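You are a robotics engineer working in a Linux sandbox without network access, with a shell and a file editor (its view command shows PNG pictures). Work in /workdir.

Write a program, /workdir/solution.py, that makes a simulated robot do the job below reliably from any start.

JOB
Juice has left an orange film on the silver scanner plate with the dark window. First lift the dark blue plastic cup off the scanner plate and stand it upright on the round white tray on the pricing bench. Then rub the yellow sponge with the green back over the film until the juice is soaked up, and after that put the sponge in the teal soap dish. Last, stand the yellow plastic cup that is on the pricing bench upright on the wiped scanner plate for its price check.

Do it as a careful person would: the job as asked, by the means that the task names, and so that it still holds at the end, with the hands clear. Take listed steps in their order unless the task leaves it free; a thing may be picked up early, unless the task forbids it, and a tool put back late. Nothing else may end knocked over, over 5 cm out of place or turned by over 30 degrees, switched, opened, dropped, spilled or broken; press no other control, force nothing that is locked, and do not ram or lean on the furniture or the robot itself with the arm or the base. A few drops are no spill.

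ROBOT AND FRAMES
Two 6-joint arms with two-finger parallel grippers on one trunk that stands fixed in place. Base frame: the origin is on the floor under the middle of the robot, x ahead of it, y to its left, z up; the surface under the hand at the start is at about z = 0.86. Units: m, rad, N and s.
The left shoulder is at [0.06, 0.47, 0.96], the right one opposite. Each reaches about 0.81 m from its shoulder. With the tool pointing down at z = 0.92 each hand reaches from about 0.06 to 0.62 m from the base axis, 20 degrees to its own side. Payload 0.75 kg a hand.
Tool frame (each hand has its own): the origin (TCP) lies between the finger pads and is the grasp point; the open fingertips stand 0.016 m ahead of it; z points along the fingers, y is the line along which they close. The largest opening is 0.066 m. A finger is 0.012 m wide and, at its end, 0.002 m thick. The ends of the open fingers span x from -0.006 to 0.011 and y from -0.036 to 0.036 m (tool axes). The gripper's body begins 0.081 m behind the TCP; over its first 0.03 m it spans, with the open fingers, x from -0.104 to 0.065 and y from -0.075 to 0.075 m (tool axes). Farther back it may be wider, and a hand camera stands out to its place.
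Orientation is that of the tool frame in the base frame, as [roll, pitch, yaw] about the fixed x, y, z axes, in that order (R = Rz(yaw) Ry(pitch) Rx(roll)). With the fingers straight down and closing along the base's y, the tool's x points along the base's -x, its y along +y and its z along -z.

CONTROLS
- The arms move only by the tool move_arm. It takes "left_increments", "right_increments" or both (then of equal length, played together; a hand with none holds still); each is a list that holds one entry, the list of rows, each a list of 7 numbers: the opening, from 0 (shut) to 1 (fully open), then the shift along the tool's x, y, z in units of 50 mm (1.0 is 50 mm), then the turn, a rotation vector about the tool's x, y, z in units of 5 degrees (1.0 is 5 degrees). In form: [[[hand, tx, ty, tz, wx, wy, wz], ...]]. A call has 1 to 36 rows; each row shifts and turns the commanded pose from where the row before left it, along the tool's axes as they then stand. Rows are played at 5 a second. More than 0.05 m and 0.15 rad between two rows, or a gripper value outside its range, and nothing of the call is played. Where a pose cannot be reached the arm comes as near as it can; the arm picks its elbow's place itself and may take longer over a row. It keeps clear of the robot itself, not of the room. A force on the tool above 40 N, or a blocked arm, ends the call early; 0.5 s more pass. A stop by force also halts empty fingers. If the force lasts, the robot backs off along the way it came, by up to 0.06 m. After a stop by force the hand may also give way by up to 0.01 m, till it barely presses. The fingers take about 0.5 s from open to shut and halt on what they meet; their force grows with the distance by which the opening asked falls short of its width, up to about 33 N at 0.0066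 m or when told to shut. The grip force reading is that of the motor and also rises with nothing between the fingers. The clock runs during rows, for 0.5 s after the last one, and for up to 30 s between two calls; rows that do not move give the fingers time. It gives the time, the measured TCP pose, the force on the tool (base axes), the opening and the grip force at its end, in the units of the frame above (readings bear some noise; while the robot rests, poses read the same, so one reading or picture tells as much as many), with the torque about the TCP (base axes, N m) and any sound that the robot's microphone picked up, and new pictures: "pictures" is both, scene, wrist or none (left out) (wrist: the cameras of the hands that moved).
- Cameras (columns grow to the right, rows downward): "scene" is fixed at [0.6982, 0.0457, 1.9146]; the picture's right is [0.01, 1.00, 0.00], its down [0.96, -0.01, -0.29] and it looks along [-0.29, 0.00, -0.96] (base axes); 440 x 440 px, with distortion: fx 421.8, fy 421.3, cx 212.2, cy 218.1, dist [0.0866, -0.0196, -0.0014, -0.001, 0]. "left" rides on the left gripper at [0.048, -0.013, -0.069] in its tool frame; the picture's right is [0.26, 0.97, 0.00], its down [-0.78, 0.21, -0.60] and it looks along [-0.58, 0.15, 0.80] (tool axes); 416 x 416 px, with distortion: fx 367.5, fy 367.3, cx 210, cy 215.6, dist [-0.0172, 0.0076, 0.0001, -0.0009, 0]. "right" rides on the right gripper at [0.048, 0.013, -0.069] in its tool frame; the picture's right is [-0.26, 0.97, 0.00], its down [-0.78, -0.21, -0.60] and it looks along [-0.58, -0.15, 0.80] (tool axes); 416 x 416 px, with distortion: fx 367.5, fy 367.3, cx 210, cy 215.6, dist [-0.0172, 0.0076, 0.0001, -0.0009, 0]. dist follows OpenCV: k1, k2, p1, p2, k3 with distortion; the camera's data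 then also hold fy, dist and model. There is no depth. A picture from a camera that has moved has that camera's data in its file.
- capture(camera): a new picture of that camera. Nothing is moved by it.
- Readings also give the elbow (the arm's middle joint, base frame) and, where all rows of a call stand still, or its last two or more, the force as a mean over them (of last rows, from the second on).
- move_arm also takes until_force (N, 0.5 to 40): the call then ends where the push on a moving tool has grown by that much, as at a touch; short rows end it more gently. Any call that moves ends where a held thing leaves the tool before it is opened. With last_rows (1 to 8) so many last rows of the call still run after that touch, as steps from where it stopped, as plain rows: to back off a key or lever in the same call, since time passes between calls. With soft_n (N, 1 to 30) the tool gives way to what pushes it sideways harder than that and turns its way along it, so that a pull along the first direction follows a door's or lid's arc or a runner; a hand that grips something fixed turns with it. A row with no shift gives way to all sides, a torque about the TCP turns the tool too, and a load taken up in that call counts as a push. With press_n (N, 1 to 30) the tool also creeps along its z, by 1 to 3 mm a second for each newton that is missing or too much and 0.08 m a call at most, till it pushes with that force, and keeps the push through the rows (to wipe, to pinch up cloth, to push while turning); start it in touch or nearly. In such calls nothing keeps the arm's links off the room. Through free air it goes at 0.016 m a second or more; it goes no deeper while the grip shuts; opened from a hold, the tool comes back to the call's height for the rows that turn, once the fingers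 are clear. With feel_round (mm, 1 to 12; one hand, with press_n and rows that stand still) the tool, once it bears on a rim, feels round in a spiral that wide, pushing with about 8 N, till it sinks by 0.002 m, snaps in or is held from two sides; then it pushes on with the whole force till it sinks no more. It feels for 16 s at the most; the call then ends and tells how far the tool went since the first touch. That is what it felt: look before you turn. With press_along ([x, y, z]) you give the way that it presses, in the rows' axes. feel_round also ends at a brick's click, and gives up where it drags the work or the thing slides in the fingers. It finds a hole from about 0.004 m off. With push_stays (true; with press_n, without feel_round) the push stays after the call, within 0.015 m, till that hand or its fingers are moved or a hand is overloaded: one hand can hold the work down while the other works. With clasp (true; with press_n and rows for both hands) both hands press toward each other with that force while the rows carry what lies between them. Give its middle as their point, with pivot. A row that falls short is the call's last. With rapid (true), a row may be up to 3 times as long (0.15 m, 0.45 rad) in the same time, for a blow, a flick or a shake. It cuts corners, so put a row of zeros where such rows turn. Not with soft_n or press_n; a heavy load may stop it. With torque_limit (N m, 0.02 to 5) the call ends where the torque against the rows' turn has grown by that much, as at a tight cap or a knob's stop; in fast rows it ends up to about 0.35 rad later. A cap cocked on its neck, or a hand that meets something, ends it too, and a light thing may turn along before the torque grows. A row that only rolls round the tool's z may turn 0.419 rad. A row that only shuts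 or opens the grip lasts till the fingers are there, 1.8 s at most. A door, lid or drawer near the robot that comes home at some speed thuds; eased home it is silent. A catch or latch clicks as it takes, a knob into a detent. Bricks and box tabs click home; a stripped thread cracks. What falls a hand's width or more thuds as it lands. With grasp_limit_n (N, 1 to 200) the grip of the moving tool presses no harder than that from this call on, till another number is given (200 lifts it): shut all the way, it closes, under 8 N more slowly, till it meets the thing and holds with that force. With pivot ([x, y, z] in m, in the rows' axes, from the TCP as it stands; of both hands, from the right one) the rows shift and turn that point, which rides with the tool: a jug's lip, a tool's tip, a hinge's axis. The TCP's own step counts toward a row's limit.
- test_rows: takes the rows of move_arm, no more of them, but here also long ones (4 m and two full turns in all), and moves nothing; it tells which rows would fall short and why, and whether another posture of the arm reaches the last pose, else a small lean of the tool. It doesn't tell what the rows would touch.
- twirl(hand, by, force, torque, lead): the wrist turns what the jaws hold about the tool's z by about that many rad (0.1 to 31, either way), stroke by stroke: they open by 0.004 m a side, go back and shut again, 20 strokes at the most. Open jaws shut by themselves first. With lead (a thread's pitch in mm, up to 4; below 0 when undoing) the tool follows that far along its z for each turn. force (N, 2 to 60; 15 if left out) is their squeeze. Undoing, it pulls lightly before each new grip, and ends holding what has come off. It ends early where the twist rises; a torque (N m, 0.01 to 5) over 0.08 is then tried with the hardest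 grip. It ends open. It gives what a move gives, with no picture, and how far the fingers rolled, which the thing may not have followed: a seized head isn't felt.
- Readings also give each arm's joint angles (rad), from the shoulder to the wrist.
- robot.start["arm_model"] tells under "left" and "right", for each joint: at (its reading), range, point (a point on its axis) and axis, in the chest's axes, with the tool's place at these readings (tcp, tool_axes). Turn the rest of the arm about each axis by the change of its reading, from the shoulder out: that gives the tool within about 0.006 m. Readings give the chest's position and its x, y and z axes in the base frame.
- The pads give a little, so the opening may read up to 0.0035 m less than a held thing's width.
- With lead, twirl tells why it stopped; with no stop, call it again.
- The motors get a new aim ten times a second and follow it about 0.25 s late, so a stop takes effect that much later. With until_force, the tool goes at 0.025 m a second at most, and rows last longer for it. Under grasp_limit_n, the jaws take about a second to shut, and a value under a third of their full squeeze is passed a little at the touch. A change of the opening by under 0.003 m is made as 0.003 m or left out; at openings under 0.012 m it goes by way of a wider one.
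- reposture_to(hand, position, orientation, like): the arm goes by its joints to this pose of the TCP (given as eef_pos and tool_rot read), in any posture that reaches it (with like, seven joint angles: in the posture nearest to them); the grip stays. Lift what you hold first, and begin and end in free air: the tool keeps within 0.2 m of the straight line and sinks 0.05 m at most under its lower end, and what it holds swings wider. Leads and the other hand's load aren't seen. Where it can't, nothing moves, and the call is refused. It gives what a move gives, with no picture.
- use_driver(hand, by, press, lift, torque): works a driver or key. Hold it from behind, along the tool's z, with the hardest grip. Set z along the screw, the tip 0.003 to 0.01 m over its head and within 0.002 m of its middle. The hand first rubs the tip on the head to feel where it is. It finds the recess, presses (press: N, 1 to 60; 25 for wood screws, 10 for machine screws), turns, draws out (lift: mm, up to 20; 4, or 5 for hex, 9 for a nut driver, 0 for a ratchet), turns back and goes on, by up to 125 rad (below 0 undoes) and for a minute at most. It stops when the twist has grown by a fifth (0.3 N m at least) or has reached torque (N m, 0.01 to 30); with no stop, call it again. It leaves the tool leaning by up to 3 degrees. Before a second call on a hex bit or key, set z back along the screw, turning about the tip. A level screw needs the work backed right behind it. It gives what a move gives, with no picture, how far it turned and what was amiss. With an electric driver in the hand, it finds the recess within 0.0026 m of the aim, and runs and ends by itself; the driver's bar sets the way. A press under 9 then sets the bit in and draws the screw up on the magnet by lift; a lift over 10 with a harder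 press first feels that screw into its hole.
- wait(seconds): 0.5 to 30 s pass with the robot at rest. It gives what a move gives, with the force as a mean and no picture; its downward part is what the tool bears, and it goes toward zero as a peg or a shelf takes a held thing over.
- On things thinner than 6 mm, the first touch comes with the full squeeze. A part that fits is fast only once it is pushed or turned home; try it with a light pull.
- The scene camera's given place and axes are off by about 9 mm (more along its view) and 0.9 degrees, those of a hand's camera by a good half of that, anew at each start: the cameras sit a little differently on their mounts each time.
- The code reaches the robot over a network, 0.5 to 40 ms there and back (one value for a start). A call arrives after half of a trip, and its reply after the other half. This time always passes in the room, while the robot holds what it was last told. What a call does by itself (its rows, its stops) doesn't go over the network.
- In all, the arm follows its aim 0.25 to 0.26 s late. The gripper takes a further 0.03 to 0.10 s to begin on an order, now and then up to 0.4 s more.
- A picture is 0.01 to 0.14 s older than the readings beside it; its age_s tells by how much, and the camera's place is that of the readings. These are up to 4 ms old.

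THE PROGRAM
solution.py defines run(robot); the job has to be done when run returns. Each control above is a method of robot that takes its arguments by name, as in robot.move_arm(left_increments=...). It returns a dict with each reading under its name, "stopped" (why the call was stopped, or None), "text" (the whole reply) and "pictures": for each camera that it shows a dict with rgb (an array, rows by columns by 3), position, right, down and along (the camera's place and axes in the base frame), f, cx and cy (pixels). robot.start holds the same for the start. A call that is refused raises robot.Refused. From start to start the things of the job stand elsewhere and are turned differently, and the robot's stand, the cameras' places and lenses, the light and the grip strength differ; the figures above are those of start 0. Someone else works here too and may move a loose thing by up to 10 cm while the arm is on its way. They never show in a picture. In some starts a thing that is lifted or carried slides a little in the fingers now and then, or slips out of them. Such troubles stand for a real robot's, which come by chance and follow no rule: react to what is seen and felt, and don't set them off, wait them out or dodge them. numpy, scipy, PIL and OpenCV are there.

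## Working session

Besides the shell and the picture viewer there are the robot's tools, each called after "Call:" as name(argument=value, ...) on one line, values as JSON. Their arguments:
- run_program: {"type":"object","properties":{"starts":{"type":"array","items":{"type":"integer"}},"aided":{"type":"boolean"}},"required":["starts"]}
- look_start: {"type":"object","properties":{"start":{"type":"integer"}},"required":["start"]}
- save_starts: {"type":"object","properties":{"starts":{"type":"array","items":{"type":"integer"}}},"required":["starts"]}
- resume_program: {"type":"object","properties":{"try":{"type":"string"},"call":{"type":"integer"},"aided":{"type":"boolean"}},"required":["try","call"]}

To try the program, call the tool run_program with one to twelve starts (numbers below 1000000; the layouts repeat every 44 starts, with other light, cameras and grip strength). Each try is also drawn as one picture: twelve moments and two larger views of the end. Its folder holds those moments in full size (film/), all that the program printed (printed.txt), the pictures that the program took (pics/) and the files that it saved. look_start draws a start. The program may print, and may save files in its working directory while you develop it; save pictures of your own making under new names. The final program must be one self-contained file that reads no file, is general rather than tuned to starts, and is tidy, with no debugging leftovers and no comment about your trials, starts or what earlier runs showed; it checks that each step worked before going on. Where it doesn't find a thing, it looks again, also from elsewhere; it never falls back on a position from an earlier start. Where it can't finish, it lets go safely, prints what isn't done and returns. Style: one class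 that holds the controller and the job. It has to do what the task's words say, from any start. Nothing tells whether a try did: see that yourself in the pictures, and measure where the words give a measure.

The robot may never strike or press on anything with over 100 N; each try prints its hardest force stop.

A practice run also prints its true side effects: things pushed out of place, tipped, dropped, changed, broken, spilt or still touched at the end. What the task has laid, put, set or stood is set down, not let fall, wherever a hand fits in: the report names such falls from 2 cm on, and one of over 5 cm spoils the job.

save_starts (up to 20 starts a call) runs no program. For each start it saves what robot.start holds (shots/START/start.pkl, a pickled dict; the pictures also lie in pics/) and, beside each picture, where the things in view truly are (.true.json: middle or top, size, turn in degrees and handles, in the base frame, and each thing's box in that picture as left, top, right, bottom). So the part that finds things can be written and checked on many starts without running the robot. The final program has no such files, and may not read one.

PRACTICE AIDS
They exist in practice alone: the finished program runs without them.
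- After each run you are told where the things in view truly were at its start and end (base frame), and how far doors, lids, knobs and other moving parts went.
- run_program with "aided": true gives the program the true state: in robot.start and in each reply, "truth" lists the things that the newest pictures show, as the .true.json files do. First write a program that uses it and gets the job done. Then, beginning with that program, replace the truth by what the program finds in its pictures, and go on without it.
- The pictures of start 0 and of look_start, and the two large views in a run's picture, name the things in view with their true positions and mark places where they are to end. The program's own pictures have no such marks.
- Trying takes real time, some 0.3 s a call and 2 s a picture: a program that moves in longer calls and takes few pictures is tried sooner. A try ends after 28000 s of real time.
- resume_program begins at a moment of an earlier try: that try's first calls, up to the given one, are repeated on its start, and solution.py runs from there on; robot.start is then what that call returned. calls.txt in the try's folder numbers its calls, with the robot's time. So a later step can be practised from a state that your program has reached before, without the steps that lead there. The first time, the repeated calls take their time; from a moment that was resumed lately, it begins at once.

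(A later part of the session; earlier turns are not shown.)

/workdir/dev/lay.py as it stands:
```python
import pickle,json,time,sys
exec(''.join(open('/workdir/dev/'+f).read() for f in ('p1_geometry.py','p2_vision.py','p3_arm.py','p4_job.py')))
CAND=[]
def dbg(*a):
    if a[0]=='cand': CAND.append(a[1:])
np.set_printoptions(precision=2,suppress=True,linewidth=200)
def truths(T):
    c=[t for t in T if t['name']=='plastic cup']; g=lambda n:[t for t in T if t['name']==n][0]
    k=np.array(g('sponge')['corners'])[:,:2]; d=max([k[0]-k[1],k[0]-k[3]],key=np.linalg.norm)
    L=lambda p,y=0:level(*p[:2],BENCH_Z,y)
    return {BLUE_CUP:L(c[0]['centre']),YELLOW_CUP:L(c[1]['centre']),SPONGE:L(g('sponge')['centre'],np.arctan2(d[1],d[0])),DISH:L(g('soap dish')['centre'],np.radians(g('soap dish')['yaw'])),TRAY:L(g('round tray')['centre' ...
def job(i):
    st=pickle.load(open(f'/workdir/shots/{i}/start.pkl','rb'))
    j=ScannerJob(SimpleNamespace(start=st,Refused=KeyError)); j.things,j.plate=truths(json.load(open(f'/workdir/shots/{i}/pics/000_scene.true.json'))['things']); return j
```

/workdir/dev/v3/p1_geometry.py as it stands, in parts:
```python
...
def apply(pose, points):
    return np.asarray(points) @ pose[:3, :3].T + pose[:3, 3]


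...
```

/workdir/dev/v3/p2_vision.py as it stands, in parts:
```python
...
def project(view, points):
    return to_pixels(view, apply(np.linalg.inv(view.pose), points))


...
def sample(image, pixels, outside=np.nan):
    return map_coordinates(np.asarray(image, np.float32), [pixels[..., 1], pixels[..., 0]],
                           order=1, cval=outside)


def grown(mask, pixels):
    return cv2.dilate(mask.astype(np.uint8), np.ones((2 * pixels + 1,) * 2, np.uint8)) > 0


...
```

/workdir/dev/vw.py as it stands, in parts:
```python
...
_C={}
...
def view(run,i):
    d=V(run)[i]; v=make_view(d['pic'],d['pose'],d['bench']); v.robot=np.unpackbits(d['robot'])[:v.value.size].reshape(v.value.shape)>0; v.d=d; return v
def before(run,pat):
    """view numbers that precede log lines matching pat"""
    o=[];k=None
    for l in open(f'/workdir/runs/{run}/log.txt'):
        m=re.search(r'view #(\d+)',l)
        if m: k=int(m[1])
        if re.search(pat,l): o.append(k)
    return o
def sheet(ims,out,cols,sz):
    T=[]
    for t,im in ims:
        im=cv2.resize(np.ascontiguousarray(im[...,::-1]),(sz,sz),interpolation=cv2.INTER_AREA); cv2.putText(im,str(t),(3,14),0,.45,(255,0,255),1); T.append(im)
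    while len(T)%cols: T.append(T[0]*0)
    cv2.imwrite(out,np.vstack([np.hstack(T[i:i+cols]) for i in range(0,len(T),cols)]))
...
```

```bash
cd /workdir; sed -n 340,660p dev/p4_job.py
```

```text
            if worst == np.inf:
                return worst
        body = np.vstack([apply(pose, HAND_POINTS) for pose in poses])
        room = min(clearance(body, self.others(name)), body[:, 2].min() - BENCH_Z)
        if room < 0.004:
            return np.inf
        tips = np.vstack([apply(pose, TIP_POINTS) for pose in poses])
        on_rim = clearance(tips, self.others(name)) < -0.001
        return worst + (max(0, 0.025 - room) / 0.01) ** 2 + 5 * on_rim

    def cheapest(self, arm, name, hold, places):
        """(cost, pose) of the best way to have a thing, in this hold, at a (cost, pose) place."""
        best, rise = (np.inf, None), headroom(name, hold)
        for extra, place in sorted(places, key=lambda place: place[0]):
            if extra >= best[0]:
                break
            for pose in turns(arm, name, place):
                tool = pose @ hold
                way = [raised(tool, rise), tool, backed(tool, GRIPS[name].run_in + 0.005)]
                cost = extra + self.cost(arm, way, name)
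                if cost < best[0]:
                    best = (cost, pose)
        return best

    def goal_places(self, name):
        """(cost, pose) places where a thing is to end; a cup may stop short of the middle."""
        if name == SPONGE:
            return [(0, raised(self.things[DISH], DISH_FLOOR))]
        middle = raised(self.things[TRAY], TRAY_FLOOR) if name == BLUE_CUP else self.plate
        return [((short / 0.03) ** 2, frame(-short * about_z(bearing(arm, middle))[:3, 0]) @ middle)
                for arm, short in product(self.arms, np.arange(0, 0.071, 0.01))]

    def free_spots(self, name):
        """Places on the bare bench that have room for a thing."""
        view, spots = self.overview, []
        bare = (view.saturation < 0.15) & (np.abs(view.value - 0.95) < 0.4)
        for x, y in product(np.arange(0.3, 0.51, 0.04), np.arange(-0.52, 0.53, 0.04)):
            spot = level(x, y, BENCH_Z)
            round_it = apply(spot, np.vstack([ring(radius, 0) for radius in (0.02, 0.04, 0.06)]))
            if (sample(bare, project(view, round_it), outside=0).mean() > 0.95
                    and clearance(round_it, self.others(name)) > 0.015 and not self.on_plate(spot, -0.06)):
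                spots.append(spot)
        return spots

    def rest_places(self, name):
        """(cost, pose) places where a thing can wait for a new grasp by either hand."""
        return [(DETOUR + max(gap(spot, frame(arm.shoulder)) / 0.6 for arm in self.arms) ** 8, spot)
                for spot in self.free_spots(name)]

    def strokes(self, arm, hold):
        """(cost, poses) of the sponge that rub it from side to side over the film."""
        best = (np.inf, None)
        middle = frame(apply(self.plate, self.film.mean(axis=0)))
        for slant, inset in product(np.radians(np.arange(-60, 61, 15)), (0.01, 0.02, 0.03, 0.038)):
            axes = middle @ about_z(bearing(arm, middle) + slant)
            local = apply(np.linalg.inv(axes) @ self.plate, self.film)
            (near, right, _), (far, left, _) = local.min(axis=0), local.max(axis=0)
            rows = np.linspace(min(near + inset, far - inset), far - inset, 3)
            poses = [axes @ level(x, y, 0, -yaw_of(hold)) for x in rows
                     for y in (right - 0.005, left + 0.005, right - 0.005)]
            cost = slant ** 2 + (inset / 0.025) ** 3
            if cost < best[0]:
                swept = np.vstack([apply(pose, SHAPES[SPONGE] * (1, 1, 0)) for pose in poses])
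                cost += 200 * max(0, 0.01 - clearance(swept, self.others(SPONGE)))
                cost += self.cost(arm, [pose @ hold for pose in poses], SPONGE)
                best = min(best, (cost, poses), key=lambda choice: choice[0])
        return best

    def plan_grasp(self, name, places):
        """(cost, arm, hold, the thing's pose) of the grasp that best gets it to one of the places."""
        plans, rests = [(np.inf, None, None, None)], self.rest_places(name)
        for arm, (tilt, hold) in product(self.arms, holds_for(name)):
            cost, pick = self.cheapest(arm, name, hold, [((tilt / 0.6) ** 3, self.things[name])])
            if cost == np.inf:
                continue
            onward = self.cheapest(arm, name, hold, places + rests)[0]
            if name == SPONGE and len(self.film):
                onward = min(onward + self.strokes(arm, hold)[0],
                             2 * DETOUR + self.cheapest(arm, name, hold, rests)[0])
            plans.append((cost + onward, arm, hold, pick))
            dbg('cand', plans[-1][0], name, arm.side, np.degrees(tilt), cost, onward)
        return min(plans, key=lambda plan: plan[0])

    def in_the_way(self, name):
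        """Whether the yellow cup stands where the hand needs room to work with the named thing."""
        if name == YELLOW_CUP or YELLOW_CUP not in self.things:
            return False
        cost = self.plan_grasp(name, self.goal_places(name))[0]
        if cost < DETOUR:
            return False
        cup = self.things.pop(YELLOW_CUP)
        unhindered = self.plan_grasp(name, self.goal_places(name))[0]
        self.things[YELLOW_CUP] = cup
        return cost > unhindered + DETOUR / 2

    # ------------------------------------------------------------ handling

    def carrier(self):
        return next((arm for arm in self.arms if arm.load), None)

    def holds(self, arm):
        return arm.opening == 0 and self.width(arm) > EMPTY_WIDTH

    def check_load(self, arm):
        dbg('holds', self.look(arm) and 0, self.tool(arm) @ np.linalg.inv(arm.load.hold))
        if not self.holds(arm):
            raise RuntimeError(f"the {arm.load.name} is not in the hand")

    def pick(self, name, places):
        """Grasp a thing that is to go to one of the places and lift it a little; gives the arm."""
        _, arm, hold, pose = self.plan_grasp(name, places)
        if arm is None:
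            raise RuntimeError(f"no hand can take the {name}")
        self.make_way(arm)
        arm.opening = 1.0
        rise, back = headroom(name, hold), 0.03 + 0.045 * abs(hold[0, 2] / hold[2, 2])
        self.travel(arm, raised(backed(pose @ hold, back), rise + 0.02))
        pose = self.sight(arm, name, pose)
        grip = GRIPS[name]
        arm.opening = grip.opening
        self.slide(arm, raised(backed(pose @ hold, grip.run_in), rise))
        self.settle(arm, 0.004, 0.005)
        pose = self.sight(arm, name, pose)
        over_rim = clearance(apply(pose @ hold, TIP_POINTS), self.others(name))
        tool = raised(pose @ hold, np.clip(0.004 - over_rim, 0, 0.008))
        arm.load = SimpleNamespace(name=name, hold=hold)
        self.placed.discard(name)
        self.slide(arm, backed(tool, grip.run_in), tool, step=0.008)
        self.settle(arm, 0.003, 0.003)
        dbg('look', self.look(arm) and 0)
        self.set_opening(arm, 0.0, grasp_limit_n=grip.force)
        if not grip.widths[0] < self.width(arm) < grip.widths[1]:
            self.let_go(arm)
            raise RuntimeError(f"the fingers have missed the {name}")
        self.slide(arm, raised(self.aimed(arm), HOVER))
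        self.check_load(arm)
        return arm

    def stand_aside(self, arm, target):
        """Carry the load to where the arm hides least of what is round a target."""
        name, hold = arm.load.name, arm.load.hold
        pixels = project(self.overview, apply(target, np.vstack([ring(0.05, 0), ring(0.12, 0)])))
        choices = []
        for spot in self.free_spots(name):
            pose = raised(spot @ about_z(bearing(arm, spot) - yaw_of(hold)) @ hold, HOVER)
            hidden = arm_mask(self.overview, arm, inverse(arm, pose)[0], FULL_OPENING, whole=True)
            choices.append((self.cost(arm, [pose], name) + 10 * sample(hidden, pixels, outside=0).mean()
                            + 5 * abs(pose[1, 3] - 0.6 * arm.shoulder[1]), pose))
        cost, pose = min(choices, key=lambda choice: choice[0], default=(np.inf, None))
        if cost == np.inf:
            raise RuntimeError("there is no room to stand aside")
        self.travel(arm, pose)

    def bring(self, arm):
        """Carry the load over its place, following a tray or dish that is moved; gives the place."""
        name, hold = arm.load.name, arm.load.hold
        host = HOSTS.get(name)
        for _ in range(4):
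            places = self.goal_places(name) + self.rest_places(name)
            cost, place = self.cheapest(arm, name, hold, places)
            if place is None:
                raise RuntimeError(f"no place for the {name} is in reach")
            self.travel(arm, raised(place @ hold, HOVER))
            self.settle(arm, 0.003, 0.005)
            self.check_load(arm)
            if host is None or cost >= DETOUR:
                return place
            expected = self.things[host]
            seen = find_thing(self.look(), host, expected)
            if seen is not None and gap(seen, expected) < 0.008:
                return place
            self.stand_aside(arm, expected)
            self.note(host, self.look())
            if gap(self.things[host], expected) < 0.004:
                host = None
        raise RuntimeError(f"the {host} does not stay in its place")

    def let_go(self, arm):
        """Open, draw the hand up, and shut it once more to feel that nothing has come along."""
        name, hold = arm.load.name, arm.load.hold
        self.relax(arm)
        self.set_opening(arm, GRIPS[name].opening)
        free = backed(self.aimed(arm), GRIPS[name].run_in)
        self.slide(arm, free, raised(free, headroom(name, hold) + 0.02), step=0.008)
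        self.set_opening(arm, 0.0)
        dbg('release', self.width(arm), self.look(arm) and 0)
        if self.holds(arm):
            raise RuntimeError(f"the {name} has stuck between the fingers")
        arm.load, arm.opening = None, 1.0

    def set_down(self, arm, place):
        """Lower the load until it bears on its place and holds the tool back, then let go."""
        name, lags = arm.load.name, []
        for height in GRIPS[name].descent:
            self.slide(arm, raised(place @ arm.load.hold, height), step=0.0065)
            lags.append(self.tool(arm)[2, 3] - self.aimed(arm)[2, 3])
            if lags[-1] > max(0, np.median(lags)) + (0.011 if height > 0.001 else 0.005):
                break
        dbg('lags', np.round(np.array(lags) * 1e3), self.look(arm) and 0)
        self.let_go(arm)
        self.things[name] = place

    def lay_aside(self, arm, places):
        """Set the load down at the best of some places on the bench."""
        _, place = self.cheapest(arm, arm.load.name, arm.load.hold, places)
        if place is None:
            raise RuntimeError(f"no place for the {arm.load.name} is in reach")
        self.travel(arm, raised(place @ arm.load.hold, HOVER))
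        self.check_load(arm)
        self.set_down(arm, place)

    def take(self, name):
        """The arm that holds the thing, which is picked up if need be."""
        arm = self.carrier()
        if arm and arm.load.name == name:
            return arm
        if arm or self.in_the_way(name):
            busy = [self.plate, *self.others(YELLOW_CUP).values()]
            places = [(sum((0.2 / gap(spot, pose)) ** 4 for pose in busy), spot)
                      for spot in self.free_spots(YELLOW_CUP)]
            self.lay_aside(arm or self.pick(YELLOW_CUP, places), places)
            self.survey()
            self.need(name, HOSTS[name])
        if name == SPONGE:
            self.gauge_dish()
        return self.pick(name, self.goal_places(name))

    def put_away(self, name):
        self.need(name, HOSTS.get(name, name))
        arm = self.take(name)
        self.set_down(arm, self.bring(arm))
        self.placed.add(name)

    def wipe(self):
        """Rub the sponge over the film once, then see what is left of it."""
        self.need(SPONGE, DISH)
        if self.film is None:
            self.film = self.find_juice()
        arm = self.take(SPONGE)
        hold = arm.load.hold
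        _, poses = self.strokes(arm, hold)
        if poses is None:
            self.lay_aside(arm, self.rest_places(SPONGE))
            return
        self.travel(arm, raised(poses[0] @ hold, 0.025))
        self.check_load(arm)
        self.slide(arm, *(raised(pose @ hold, -RUB_DEPTH) for pose in poses))
        self.slide(arm, raised(poses[-1] @ hold, 0.03))
        self.check_load(arm)
        self.stand_aside(arm, self.plate)
        other, = (each for each in self.arms if each is not arm)
        slants = -np.sign(other.shoulder[1]) * np.array([0.7, 0.3])
        self.film = self.inspect_plate(other, slants)
        self.make_way()

    # ------------------------------------------------------------ the job

    def is_home(self, name):
        """Whether a thing has been put in its place and was last seen there."""
        if name not in self.placed or not {name, HOSTS.get(name, name)} <= set(self.things):
            return False
        if name == YELLOW_CUP:
            return self.on_plate(self.things[name], CUP_RADIUS)
        return gap(self.things[name], self.things[HOSTS[name]]) < (0.02 if name == SPONGE else 0.085)

    def undone(self):
        """The steps that remain, each with its words."""
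        wiped = self.film is not None and len(self.film) == 0
        steps = [(self.is_home(BLUE_CUP), "stand the blue cup on the tray", partial(self.put_away, BLUE_CUP)),
                 (wiped, "soak up the juice", self.wipe),
                 (self.is_home(SPONGE), "put the sponge in the soap dish", partial(self.put_away, SPONGE)),
                 (self.is_home(YELLOW_CUP), "stand the yellow cup on the plate",
                  partial(self.put_away, YELLOW_CUP))]
        return {words: step for done, words, step in steps if not done}

    def advance(self):
        """Look how things stand and do the next step; tells whether the job is done instead."""
        if not self.calibrated:
            self.calibrate()
        if self.carrier() and not self.holds(self.carrier()):
            self.let_go(self.carrier())
        self.make_way()
        if not self.carrier():
            self.survey()
        steps = self.undone()
        if steps:
            dbg('STEP', next(iter(steps)))
            next(iter(steps.values()))()
        return not steps

    def give_up(self):
        """Set down what is held, on the bare bench if that works, and clear the hands away."""
        arm = self.carrier()
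        if arm:
            with suppress(*self.troubles):
                self.lay_aside(arm, self.rest_places(arm.load.name))
        with suppress(*self.troubles):
            if self.carrier():
                pose = self.aimed(arm) @ np.linalg.inv(arm.load.hold)
                self.set_down(arm, at_height(pose, self.floor_under(pose)))
            self.make_way()

    def run(self):
        reasons = ["too many attempts"]
        for _ in range(ATTEMPTS):
            try:
                if self.advance():
                    dbg('DONE')
                    return
            except self.troubles as trouble:
                reasons.append(str(trouble))
                dbg('TROUBLE', reasons[-1])
                if reasons.count(reasons[-1]) > REPEATS:
                    break
        self.give_up()
        print(f"Not done: {'; '.join(self.undone())} ({reasons[-1]})")


def run(robot):
    ScannerJob(robot).run()
```

```bash
cd /workdir; ls; ls dev; cat dev/vw.py; cat dev/show.py; ls -d */025* 2>/dev/null; ls /tmp/a*.png
```

```text
dev
pics
runs
shots
solution.py
start0
base.py
build.sh
cupz.py
e1.py
e2.py
ed.py
geo.py
lay.py
mont.py
moves.py
p1_geometry.py
p2_vision.py
p3_arm.py
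p4_job.py
p4_old.py
p5_debug.py
plans.py
show.py
spw.py
sum.py
t_vis.py
v1
v2
v3
vw.py
x1.py
x2.py
x3.py
x4.py
x5.py
x6.py
x7.py
x8.py
x9.py
exec(open('/workdir/dev/lay.py').read())
import glob,re
_C={}
def V(run):
    if run not in _C: _C[run]=pickle.load(open(f'/workdir/runs/{run}/views.pkl','rb'))
    return _C[run]
def view(run,i):
    d=V(run)[i]; v=make_view(d['pic'],d['pose'],d['bench']); v.robot=np.unpackbits(d['robot'])[:v.value.size].reshape(v.value.shape)>0; v.d=d; return v
def before(run,pat):
    """view numbers that precede log lines matching pat"""
    o=[];k=None
    for l in open(f'/workdir/runs/{run}/log.txt'):
        m=re.search(r'view #(\d+)',l)
        if m: k=int(m[1])
        if re.search(pat,l): o.append(k)
    return o
def sheet(ims,out,cols,sz):
    T=[]
    for t,im in ims:
        im=cv2.resize(np.ascontiguousarray(im[...,::-1]),(sz,sz),interpolation=cv2.INTER_AREA); cv2.putText(im,str(t),(3,14),0,.45,(255,0,255),1); T.append(im)
    while len(T)%cols: T.append(T[0]*0)
    cv2.imwrite(out,np.vstack([np.hstack(T[i:i+cols]) for i in range(0,len(T),cols)]))
def outl(im,m,c):
    im=im.copy(); cv2.drawContours(im,cv2.findContours(m.astype(np.uint8),cv2.RETR_LIST,1)[0],-1,c,1); return im
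"""usage: show.py RUN out.png cols size idx...  (views by number from views.pkl; robot mask outlined)"""
import sys,pickle,cv2,numpy as np
run,out,cols,sz=sys.argv[1],sys.argv[2],int(sys.argv[3]),int(sys.argv[4]); T=[]; C={}
for a in sys.argv[5:]:
    r,i=a.split(':') if ':' in a else (run,a)
    if r not in C: C[r]=pickle.load(open(f'runs/{r}/views.pkl','rb'))
    v=C[r][int(i)]; im=v['pic']['rgb'][...,::-1].copy()
    m=np.unpackbits(v['robot'])[:im.shape[0]*im.shape[1]].reshape(im.shape[:2])
    cv2.drawContours(im,cv2.findContours(m,cv2.RETR_LIST,1)[0],-1,(0,0,255),1)
    im=cv2.resize(im,(sz,sz),interpolation=cv2.INTER_AREA); cv2.putText(im,a,(3,14),0,.5,(255,0,255),1); T.append(im)
while len(T)%cols: T.append(T[0]*0)
cv2.imwrite(out,np.vstack([np.hstack(T[i:i+cols]) for i in range(0,len(T),cols)]))
runs/025_start111
runs/025_start114
runs/025_start119
runs/025_start140
runs/025_start182
runs/025_start33
runs/025_start34
runs/025_start36
runs/025_start38
runs/025_start39
/tmp/a1.png
/tmp/a10.png
/tmp/a11.png
/tmp/a12.png
/tmp/a13.png
/tmp/a14.png
/tmp/a15.png
/tmp/a16.png
/tmp/a17.png
/tmp/a18.png
/tmp/a19.png
/tmp/a2.png
/tmp/a20.png
/tmp/a3.png
/tmp/a4.png
/tmp/a5.png
/tmp/a6.png
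/tmp/a7.png
/tmp/a8.png
/tmp/a9.png
```

```bash
cd /workdir; cat dev/lay.py; cat > /tmp/filmchk.py <<'EOF'
exec(open('/workdir/dev/vw.py').read())
ims=[]
for run in ['025_start111','025_start140','025_start33','025_start119','025_start182']:
    ks=before(run,r' film ')
    print(run,ks,[l.strip() for l in open(f'/workdir/runs/{run}/log.txt') if ' film ' in l])
    for k in [ks[0], ks[1], ks[-1]-1, ks[-1]]:
        v=view(run,k)
        x,y=np.mgrid[-0.15:0.15:0.001,-0.15:0.15:0.001]
        px=project(v,apply(v.d['plate'],np.stack([x,y,0*x],-1))).astype(np.float32)
        ims.append((f'{run[9:]}:{k}',cv2.remap(v.d['pic']['rgb'],px[...,0],px[...,1],cv2.INTER_LINEAR)))
sheet(ims,'/tmp/a21.png',4,260)
EOF
python3 /tmp/filmchk.py
```

```text
import pickle,json,time,sys
exec(''.join(open('/workdir/dev/'+f).read() for f in ('p1_geometry.py','p2_vision.py','p3_arm.py','p4_job.py')))
CAND=[]
def dbg(*a):
    if a[0]=='cand': CAND.append(a[1:])
np.set_printoptions(precision=2,suppress=True,linewidth=200)
def truths(T):
    c=[t for t in T if t['name']=='plastic cup']; g=lambda n:[t for t in T if t['name']==n][0]
    k=np.array(g('sponge')['corners'])[:,:2]; d=max([k[0]-k[1],k[0]-k[3]],key=np.linalg.norm)
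    L=lambda p,y=0:level(*p[:2],BENCH_Z,y)
    return {BLUE_CUP:L(c[0]['centre']),YELLOW_CUP:L(c[1]['centre']),SPONGE:L(g('sponge')['centre'],np.arctan2(d[1],d[0])),DISH:L(g('soap dish')['centre'],np.radians(g('soap dish')['yaw'])),TRAY:L(g('round tray')['centre'])},level(*g('scanner plate')['top'])
def job(i):
    st=pickle.load(open(f'/workdir/shots/{i}/start.pkl','rb'))
    j=ScannerJob(SimpleNamespace(start=st,Refused=KeyError)); j.things,j.plate=truths(json.load(open(f'/workdir/shots/{i}/pics/000_scene.true.json'))['things']); return j
025_start111 [23, 33, 38] ['75 176s film [605 780]', '108 275s film [49 65 62]', '124 322s film [0 0 0]']
025_start140 [25, 35] ['85 216s film [1645 1974]', '114 291s film [0 0 0]']
025_start33 [23, 33] ['74 178s film [639 764]', '101 238s film [0 0 0]']
025_start119 [23, 41] ['74 169s film [648 773]', '131 274s film [0 0 0]']
025_start182 [23, 33] ['75 176s film [736 773]', '110 291s film [0 0 0]']
```

View /tmp/a21.png

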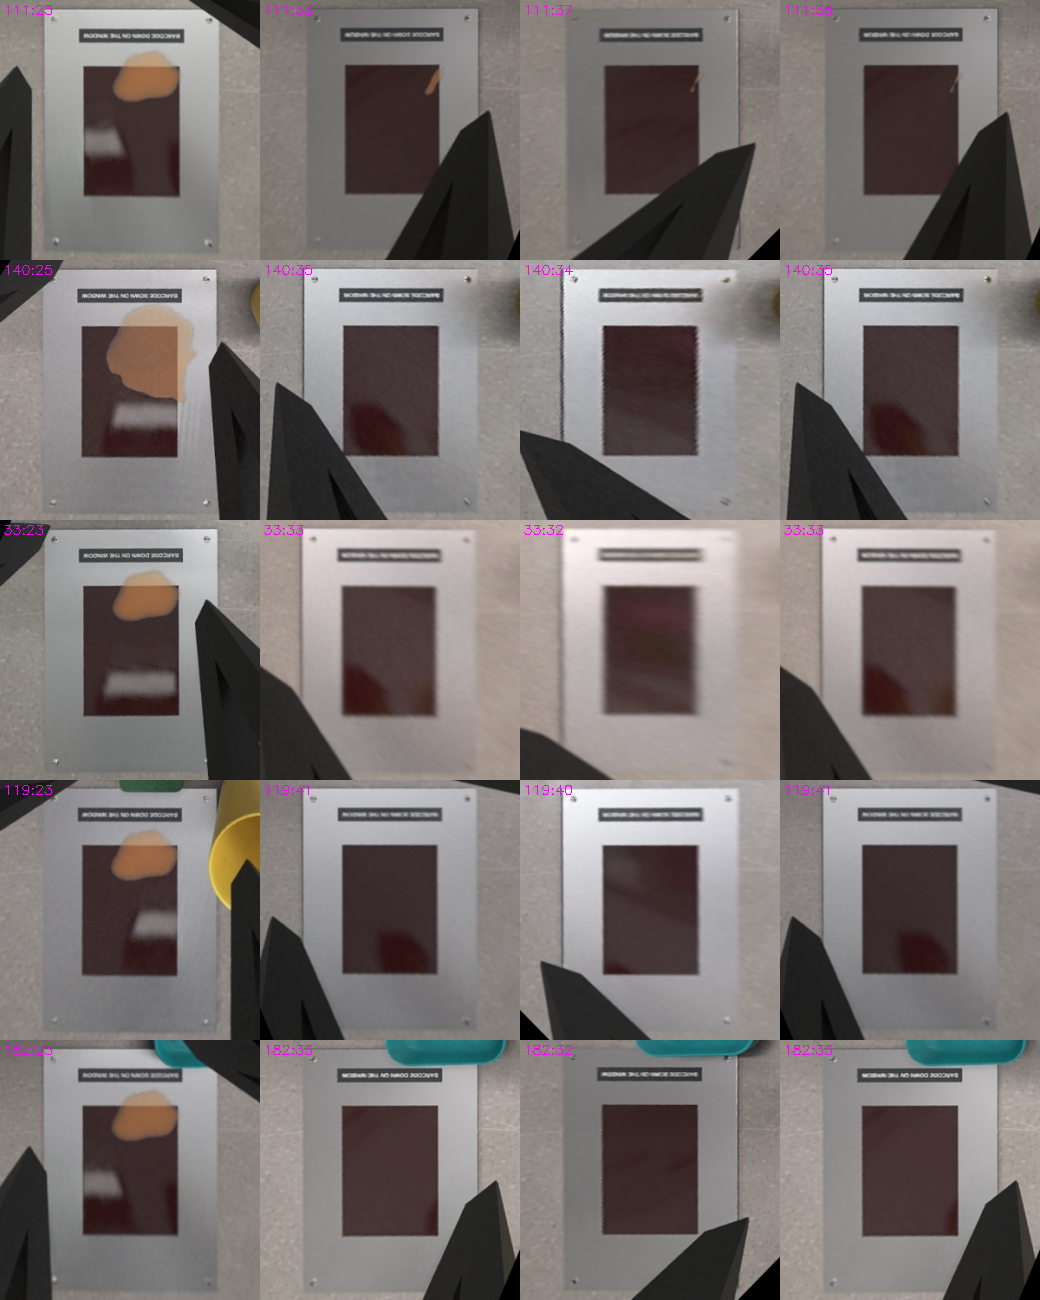

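```bash
cd /workdir; awk '$1>=74 && $1<=140' runs/025_start111/log.txt | cut -c1-210; grep adjust runs/025_start111/log.txt | cut -c1-250
```

```text
75 176s view #23 right 
75 176s film [605 780]
77 188s follow r 52 (223 -672 1069 y-51) e[-0.7 1.6 -1.0] r0.3 F[9 -9 4] w65.8/0
79 199s follow l 48 (224 179 1047 y-54) e[-0.0 2.1 -2.6] r0.7 F[-7 13 -9] w65.9/0
81 200s view #24 left 
81 200s find soap dish [0.96] (323 116 859 y9)
81 200s gauge (321 114 860 y8) (323 116 859 y9)
83 211s follow l 47 (221 674 1070 y51) e[0.1 0.6 0.3] r0.7 F[8 9 7] w65.9/0
85 225s follow r 59 (439 -124 936 y123) e[0.5 0.4 -2.5] r0.6 F[2 0 5] w65.8/0
86 225s view #25 right 
86 225s find sponge [0.98] (401 -39 861 y78)
87 226s follow r 5 (419 -86 915 y123) e[-0.8 0.3 -2.9] r0.5 F[1 -1 5] w65.8/0
88 226s view #26 right 
88 226s find sponge [0.99] (403 -41 862 y78)
89 228s follow r 6 (414 -78 886 y123) e[-1.4 0.0 -2.7] r0.4 F[0 -2 5] w65.8/0
90 228s view #27 right 
90 228s look 0
91 232s open r 0.0 (413 -78 884 y123) e[-0.2 0.7 -4.1] r0.7 F[-10 -7 3] w28.2/5
92 234s follow r 3 (415 -77 923 y123) e[-0.7 -1.2 -1.8] r0.4 F[1 1 -9] w28.2/5
93 234s view #28 right sp(402 -45 917 top938 y76)
93 234s holds 0 (404 -41 896 y78)
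94 241s follow r 33 (592 -75 913 y39) e[2.0 -1.6 -2.0] r0.2 F[-22 -16 -2] w28.2/5
95 241s view #29 right sp(624 -67 909 top929 y-8)
95 241s holds 0 (626 -61 885 y-6)
97 252s follow r 47 (606 -64 885 y39) e[1.1 -1.5 0.1] r0.5 F[-24 -17 0] w26.7/5
98 253s follow r 3 (605 -64 919 y39) e[0.4 -1.1 -1.0] r0.2 F[0 0 -9] w26.7/6
99 253s view #30 right sp(638 -57 914 top934 y-8)
99 253s holds 0 (639 -50 891 y-6)
100 259s follow r 24 (464 -283 921 y23) e[0.6 0.9 -2.8] r0.6 F[14 7 -3] w26.7/5
101 259s view #31 scene sp(496 -284 918 top939 y-24)
103 269s follow l 44 (525 225 1048 y-83) e[-0.7 0.2 -2.3] r0.5 F[-17 8 -6] w65.9/0
105 270s view #32 left sp(495 -285 919 top939 y-24)
106 274s follow l 15 (463 125 1047 y-59) e[0.3 1.6 -3.0] r0.4 F[21 -17 8] w65.9/0
108 275s view #33 left sp(495 -285 920 top940 y-24)
108 275s film [49 65 62]
110 286s follow l 50 (222 675 1071 y52) e[1.3 0.8 0.9] r0.7 F[10 8 6] w65.9/0
110 286s STEP soak up the juice
111 292s follow r 26 (577 -29 911 y41) e[-1.3 -0.3 -3.8] r0.3 F[-18 -14 0] w26.7/5
112 292s view #34 right sp(609 -20 905 top925 y-6)
112 292s holds 0 (610 -14 883 y-4)
113 299s follow r 29 (580 -29 885 y41) e[1.0 -1.8 0.6] r0.3 F[20 17 -2] w26.7/6
114 300s follow r 3 (581 -30 917 y41) e[1.0 -3.1 -2.7] r0.6 F[0 0 -10] w26.7/4
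115 300s view #35 right sp(613 -20 913 top933 y-7)
115 300s holds 0 (614 -15 889 y-4)
116 306s follow r 26 (463 -286 921 y23) e[-0.7 -1.3 -2.7] r0.3 F[14 8 -3] w26.7/5
117 306s view #36 scene sp(496 -286 918 top939 y-24)
119 316s follow l 44 (526 224 1045 y-83) e[-0.3 0.7 -5.0] r0.7 F[-25 11 -12] w65.9/0
121 317s view #37 left sp(495 -287 919 top940 y-24)
122 321s follow l 15 (462 125 1048 y-60) e[0.1 1.6 -1.9] r0.5 F[22 -18 11] w65.9/0
124 322s view #38 left sp(495 -287 920 top941 y-24)
124 322s film [0 0 0]
126 333s follow l 50 (223 674 1072 y51) e[0.9 -0.9 2.1] r0.7 F[9 10 6] w65.9/0
126 333s STEP put the sponge in the soap dish
128 343s follow r 45 (295 93 935 y54) e[0.8 -1.7 -4.1] r0.5 F[2 3 7] w26.7/5
129 343s view #39 right sp(325 113 927 top948 y6)
129 343s holds 0 (324 115 907 y9)
130 343s view #40 scene 
130 343s find soap dish [0.9] (322 116 860 y9)
131 345s follow r 5 (294 94 905 y54) e[0.5 -0.5 -2.7] r0.4 F[1 3 8] w26.7/5
132 345s view #41 right sp(325 113 898 top918 y6)
132 345s lags [-3.0] 0
134 347s open r 1.0 (294 94 905 y54) e[0.3 0.3 0.0] r0.2 F[3 5 0] w65.8/0
135 350s follow r 9 (289 85 952 y54) e[1.4 -1.4 -3.9] r0.5 F[2 0 -9] w65.8/0
136 354s open r 0.0 (287 86 958 y54) e[1.7 0.6 2.3] r0.4 F[3 9 -3] w0.0/0
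137 354s view #42 right sp(322 106 891 top912 y5) so(320 104 872 t0)
137 354s release 0 0
139 370s follow r 71 (220 -673 1069 y-52) e[-1.7 -0.2 -1.1] r0.5 F[8 -8 6] w65.9/0
140 370s view #43 scene 
140 370s find soap dish [0.93] (319 108 860 y9)
140 370s find blue cup [0.93] (363 -423 860 y0)
140 370s find yellow cup [0.92] (545 246 860 y2)
140 370s find sponge [0.18 0.15 0.14 0.86 0.86 0.85] (316 111 860 y7)
140 370s survey tr(354 -424 860 y-0) so(319 108 860 y9) bl(364 -420 866 y0) ye(545 246 860 y2) sp(320 111 875 y7)
140 370s STEP stand the yellow cup on the plate
36 91s adjust 0.248 0.635 (662 -43 862 y1) [0 -1 11 6 0 1 26 1 1 -43 38 -26 8 1 -3 1 5 -2 12 1 1 -6 -40 -44 2 6 -2 -6 -5 -3]
36 91s adjust 0.301 0.811 (661 -41 862 y1) [0 -1 11 6 1 1 27 0 2 -42 41 -25 8 1 -3 1 3 -3 15 1 1 -7 -40 -41 2 6 -2 -6 -4 -3]
```

```bash
cd /workdir; cat > /tmp/filmchk2.py <<'EOF'
exec(open('/workdir/dev/vw.py').read())
import os
runs=sorted(os.path.basename(p) for t in ('018','023','025') for p in glob.glob(f'/workdir/runs/{t}_start*'))
x,y=np.mgrid[-0.135:0.135:0.002,-0.095:0.095:0.002]
cells=np.stack([x,y,0*x],-1)
out={}
for run in runs:
    ks=before(run,r' film ')
    row=[]
    for k in (ks[-1]-2,ks[-1]-1,ks[-1]):
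        v=view(run,k); px=project(v,apply(v.d['plate'],cells))
        r,g,b=[sample(c,px,outside=0) for c in np.moveaxis(v.rgb,-1,0)]
        seen=sample(v.robot|grown(v.coloured,3),px,outside=1)<0.1
        out[run,k]=(r,g,b,seen)
        yel=np.where(seen,g-b,0).astype(np.float32)
        i=np.unravel_index(yel.argmax(),yel.shape)
        row.append('gb%.3f rb%.2f r%.2f @(%d,%d)'%(yel.max(),(r-b)[i],r[i],x[i]*1e3,y[i]*1e3))
    print(run,len(ks)-1,' | '.join(row))
    _C.clear()
pickle.dump(out,open('/tmp/post.pkl','wb'))
EOF
python3 /tmp/filmchk2.py
```

```text
018_start0 1 gb0.014 rb-0.03 r1.55 @(-83,-41) | gb0.065 rb0.19 r0.37 @(-73,17) | gb0.072 rb0.10 r0.80 @(-127,87)
018_start1 1 gb0.013 rb0.11 r0.32 @(69,-17) | gb0.026 rb0.02 r0.81 @(-129,89) | gb0.032 rb0.17 r0.29 @(67,28)
018_start12 1 gb0.001 rb0.08 r0.47 @(-43,7) | gb0.101 rb0.23 r0.41 @(-67,39) | gb0.054 rb0.22 r0.39 @(65,9)
018_start28 1 gb0.009 rb0.11 r0.35 @(56,-43) | gb0.109 rb0.23 r0.40 @(-37,28) | gb0.048 rb0.19 r0.38 @(67,10)
018_start6 1 gb0.011 rb0.12 r0.35 @(-47,-19) | gb0.019 rb0.13 r0.39 @(-23,-22) | gb0.021 rb0.12 r0.38 @(-37,-45)
018_start63 1 gb0.022 rb0.13 r0.36 @(-39,12) | gb0.009 rb0.13 r0.35 @(-63,-5) | gb0.014 rb0.11 r0.36 @(18,-1)
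023_start13 1 gb0.003 rb0.08 r0.35 @(69,-41) | gb0.029 rb0.11 r0.32 @(-19,41) | gb0.053 rb0.22 r0.37 @(65,7)
023_start15 1 gb0.004 rb0.11 r0.33 @(35,-1) | gb0.026 rb0.14 r0.41 @(-21,31) | gb0.041 rb0.21 r0.38 @(69,9)
023_start16 1 gb-0.001 rb0.08 r0.41 @(-65,41) | gb0.082 rb0.20 r0.35 @(-49,45) | gb0.053 rb0.18 r0.32 @(-69,39)
023_start17 1 gb0.007 rb0.11 r0.34 @(46,-5) | gb0.025 rb0.04 r1.00 @(129,87) | gb0.052 rb0.21 r0.36 @(67,9)
023_start18 1 gb0.031 rb0.15 r0.36 @(-55,23) | gb0.098 rb0.23 r0.45 @(-59,41) | gb0.059 rb0.22 r0.38 @(67,10)
023_start21 1 gb0.013 rb0.13 r0.34 @(31,-12) | gb0.138 rb0.27 r0.45 @(-61,-5) | gb0.082 rb0.24 r0.45 @(69,12)
023_start22 1 gb0.020 rb0.13 r0.37 @(-37,1) | gb0.018 rb0.12 r0.31 @(-23,-19) | gb0.054 rb0.20 r0.29 @(63,15)
023_start25 1 gb0.028 rb0.12 r0.39 @(-65,-8) | gb0.110 rb0.23 r0.42 @(-65,31) | gb0.072 rb0.25 r0.41 @(67,12)
023_start27 1 gb0.007 rb0.12 r0.34 @(54,28) | gb0.013 rb0.14 r0.38 @(-69,17) | gb0.044 rb0.22 r0.38 @(65,28)
023_start29 1 gb0.015 rb0.12 r0.34 @(50,10) | gb0.031 rb0.12 r0.30 @(-25,31) | gb0.055 rb0.20 r0.34 @(69,12)
023_start30 1 gb0.013 rb0.12 r0.35 @(54,28) | gb0.137 rb0.26 r0.45 @(-57,43) | gb0.075 rb0.21 r0.37 @(63,10)
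023_start32 1 gb-0.000 rb0.10 r0.36 @(44,21) | gb0.008 rb0.08 r0.45 @(59,28) | gb0.053 rb0.22 r0.36 @(52,23)
025_start111 2 gb0.016 rb0.10 r0.53 @(-57,52) | gb0.071 rb0.20 r0.82 @(-61,54) | gb0.089 rb0.22 r0.92 @(-61,54)
025_start114 1 gb0.003 rb0.11 r0.34 @(59,-26) | gb0.087 rb0.23 r0.43 @(-55,37) | gb0.053 rb0.22 r0.36 @(69,19)
025_start119 1 gb0.026 rb-0.03 r1.56 @(-91,-7) | gb0.007 rb0.14 r0.36 @(-59,33) | gb0.034 rb0.20 r0.32 @(54,23)
025_start140 1 gb0.000 rb0.06 r0.43 @(-47,9) | gb0.044 rb0.06 r0.99 @(-125,87) | gb0.119 rb0.16 r0.71 @(-127,91)
025_start182 1 gb0.008 rb0.08 r0.44 @(-55,10) | gb0.003 rb0.12 r0.35 @(-65,33) | gb0.000 rb-0.08 r1.00 @(-135,-7)
025_start33 1 gb0.018 rb0.13 r0.36 @(-45,-21) | gb0.063 rb0.16 r0.42 @(-3,15) | gb0.067 rb0.25 r0.43 @(65,-10)
025_start34 1 gb0.006 rb0.13 r0.35 @(48,-12) | gb0.133 rb0.29 r0.48 @(-25,35) | gb0.069 rb0.21 r0.42 @(-37,47)
025_start36 1 gb0.012 rb0.12 r0.33 @(44,-24) | gb0.051 rb0.14 r0.32 @(-9,15) | gb0.062 rb0.22 r0.36 @(67,-10)
025_start38 1 gb0.016 rb0.10 r0.38 @(-11,41) | gb0.081 rb0.22 r0.38 @(-67,10) | gb0.077 rb0.10 r0.80 @(-127,89)
025_start39 1 gb0.020 rb0.13 r0.36 @(-65,19) | gb0.117 rb0.25 r0.42 @(-7,41) | gb0.074 rb0.22 r0.37 @(-65,41)
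```

```bash
cd /workdir; cat > /tmp/filmchk3.py <<'EOF'
import pickle,numpy as np,cv2,re,glob
out=pickle.load(open('/tmp/post.pkl','rb'))
for rt,rb,gb in [(0.56,0.14,0.05),(0.52,0.14,0.05),(0.56,0.12,0.04),(0.52,0.12,0.04)]:
    hits=[]
    for key,(r,g,b,seen) in out.items():
        m=seen&(r>rt)&(r-b>rb)&(g-b>gb)&(r-g>0.04)
        if m.any():
            n,l=cv2.connectedComponents(m.astype(np.uint8)); hits.append((key[0][4:],key[1],np.bincount(l.ravel())[1:].tolist()))
    print(rt,rb,gb,hits)
for p in sorted(glob.glob('/workdir/runs/02[35]_start*')+glob.glob('/workdir/runs/018_start*')):
    L=open(p+'/log.txt').read().split('\n')
    for i,l in enumerate(L):
        m=re.search(r'follow . \d+ \(\d+ -?\d+ (88\d|87\d) .*e\[\S+ \S+ (\S+)\].*F\[\S+ \S+ (\S+)\] w(\S+)/',l)
        if m and 'holds' in L[i-1] and 'sp(' in L[i-2]:
            o=[]
            for a,b in ((i-2,i-1),(i+2,i+3)):
                t=re.search(r'sp\((\d+) (-?\d+) (\d+) top(\d+)',L[a]); h=re.search(r'\((\d+) (-?\d+) (\d+)',L[b])
                if t and h: o.append('dz%+d tilt%d'%(int(t[3])-16-int(h[3]),int(t[4])-int(t[3])-16))
            print(p[14:],o,'z',m[1],'ez',m[2],'Fz',m[3],'w',m[4])
EOF
python3 /tmp/filmchk3.py
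```

```text
0.56 0.14 0.05 [('start21', 34, [1, 1, 2, 1, 3]), ('start111', 37, [4]), ('start111', 38, [6]), ('start34', 32, [28]), ('start39', 32, [11])]
0.52 0.14 0.05 [('start21', 34, [15, 3]), ('start30', 32, [9, 1, 1, 2]), ('start111', 37, [4]), ('start111', 38, [6]), ('start34', 32, [36]), ('start34', 33, [1]), ('start39', 32, [5, 2, 17])]
0.56 0.12 0.04 [('start12', 32, [1, 1]), ('start21', 34, [8, 15]), ('start21', 35, [1, 4]), ('start25', 32, [2]), ('start30', 32, [3, 12, 1]), ('start111', 37, [6]), ('start111', 38, [7]), ('start34', 32, [41, 1]), ('start39', 32, [1, 28])]
0.52 0.12 0.04 [('start12', 32, [1, 2]), ('start28', 32, [3]), ('start18', 32, [2, 1]), ('start21', 34, [34]), ('start21', 35, [1, 1, 4]), ('start25', 32, [2, 2]), ('start30', 32, [27, 3]), ('start111', 37, [6]), ('start111', 38, [7]), ('start33', 33, [1]), ('start34', 32, [51]), ('start34', 33, [2, 2, 2]), ('start38', 32, [1]), ('start39', 32, [44]), ('start39', 33, [2])]
018_start0 ['dz-4 tilt3', 'dz-6 tilt4'] z 889 ez 2.9 Fz 1 w 14.0
018_start12 ['dz+1 tilt3', 'dz-4 tilt7'] z 887 ez 1.3 Fz -1 w 16.4
018_start28 ['dz-1 tilt4', 'dz+0 tilt4'] z 887 ez 0.7 Fz -3 w 15.9
018_start63 ['dz-1 tilt4', 'dz+2 tilt2'] z 887 ez -0.0 Fz 2 w 15.7
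023_start13 ['dz+3 tilt2', 'dz+3 tilt2'] z 884 ez 0.0 Fz 0 w 26.5
023_start15 ['dz+1 tilt2', 'dz+1 tilt3'] z 885 ez 0.7 Fz 0 w 27.0
023_start16 ['dz+3 tilt2', 'dz+2 tilt3'] z 885 ez 0.4 Fz -5 w 26.9
023_start17 ['dz+3 tilt1', 'dz+2 tilt2'] z 885 ez 0.9 Fz 2 w 22.8
023_start18 ['dz-2 tilt2', 'dz-2 tilt3'] z 887 ez 2.3 Fz 2 w 23.2
023_start21 ['dz-1 tilt5', 'dz+0 tilt5'] z 885 ez 0.5 Fz 0 w 27.3
023_start22 ['dz+4 tilt2', 'dz+4 tilt2'] z 888 ez 2.9 Fz -3 w 27.0
023_start25 ['dz-2 tilt4', 'dz-2 tilt5'] z 887 ez 3.0 Fz 1 w 27.4
023_start27 ['dz-2 tilt1', 'dz-3 tilt1'] z 887 ez 2.4 Fz 1 w 25.6
023_start29 ['dz+2 tilt5', 'dz+1 tilt5'] z 883 ez -0.7 Fz 0 w 22.7
023_start30 ['dz+1 tilt2', 'dz+2 tilt2'] z 886 ez 1.7 Fz 1 w 27.0
023_start32 ['dz+6 tilt1', 'dz+5 tilt2'] z 885 ez -0.1 Fz -4 w 27.4
025_start111 ['dz+8 tilt4', 'dz+7 tilt4'] z 885 ez 0.1 Fz 0 w 26.7
025_start111 ['dz+6 tilt4', 'dz+8 tilt4'] z 885 ez 0.6 Fz -2 w 26.7
025_start114 ['dz+3 tilt0', 'dz+3 tilt1'] z 885 ez 0.4 Fz 2 w 27.5
025_start119 ['dz+5 tilt3', 'dz+6 tilt2'] z 884 ez -0.6 Fz 1 w 26.2
025_start140 ['dz-2 tilt4', 'dz-1 tilt6'] z 884 ez -0.4 Fz 2 w 24.2
025_start182 ['dz+2 tilt4', 'dz+1 tilt6'] z 884 ez -0.6 Fz 1 w 22.1
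025_start33 ['dz-4 tilt7', 'dz-4 tilt9'] z 886 ez 2.4 Fz 0 w 27.0
025_start34 ['dz+0 tilt5', 'dz-1 tilt5'] z 886 ez 1.9 Fz -1 w 23.1
025_start36 ['dz-2 tilt8', 'dz-3 tilt9'] z 884 ez 0.5 Fz 0 w 27.0
025_start38 ['dz+3 tilt3', 'dz+3 tilt3'] z 884 ez -0.2 Fz -1 w 22.9
025_start39 ['dz+0 tilt3', 'dz-1 tilt4'] z 885 ez 1.0 Fz 1 w 26.2
```

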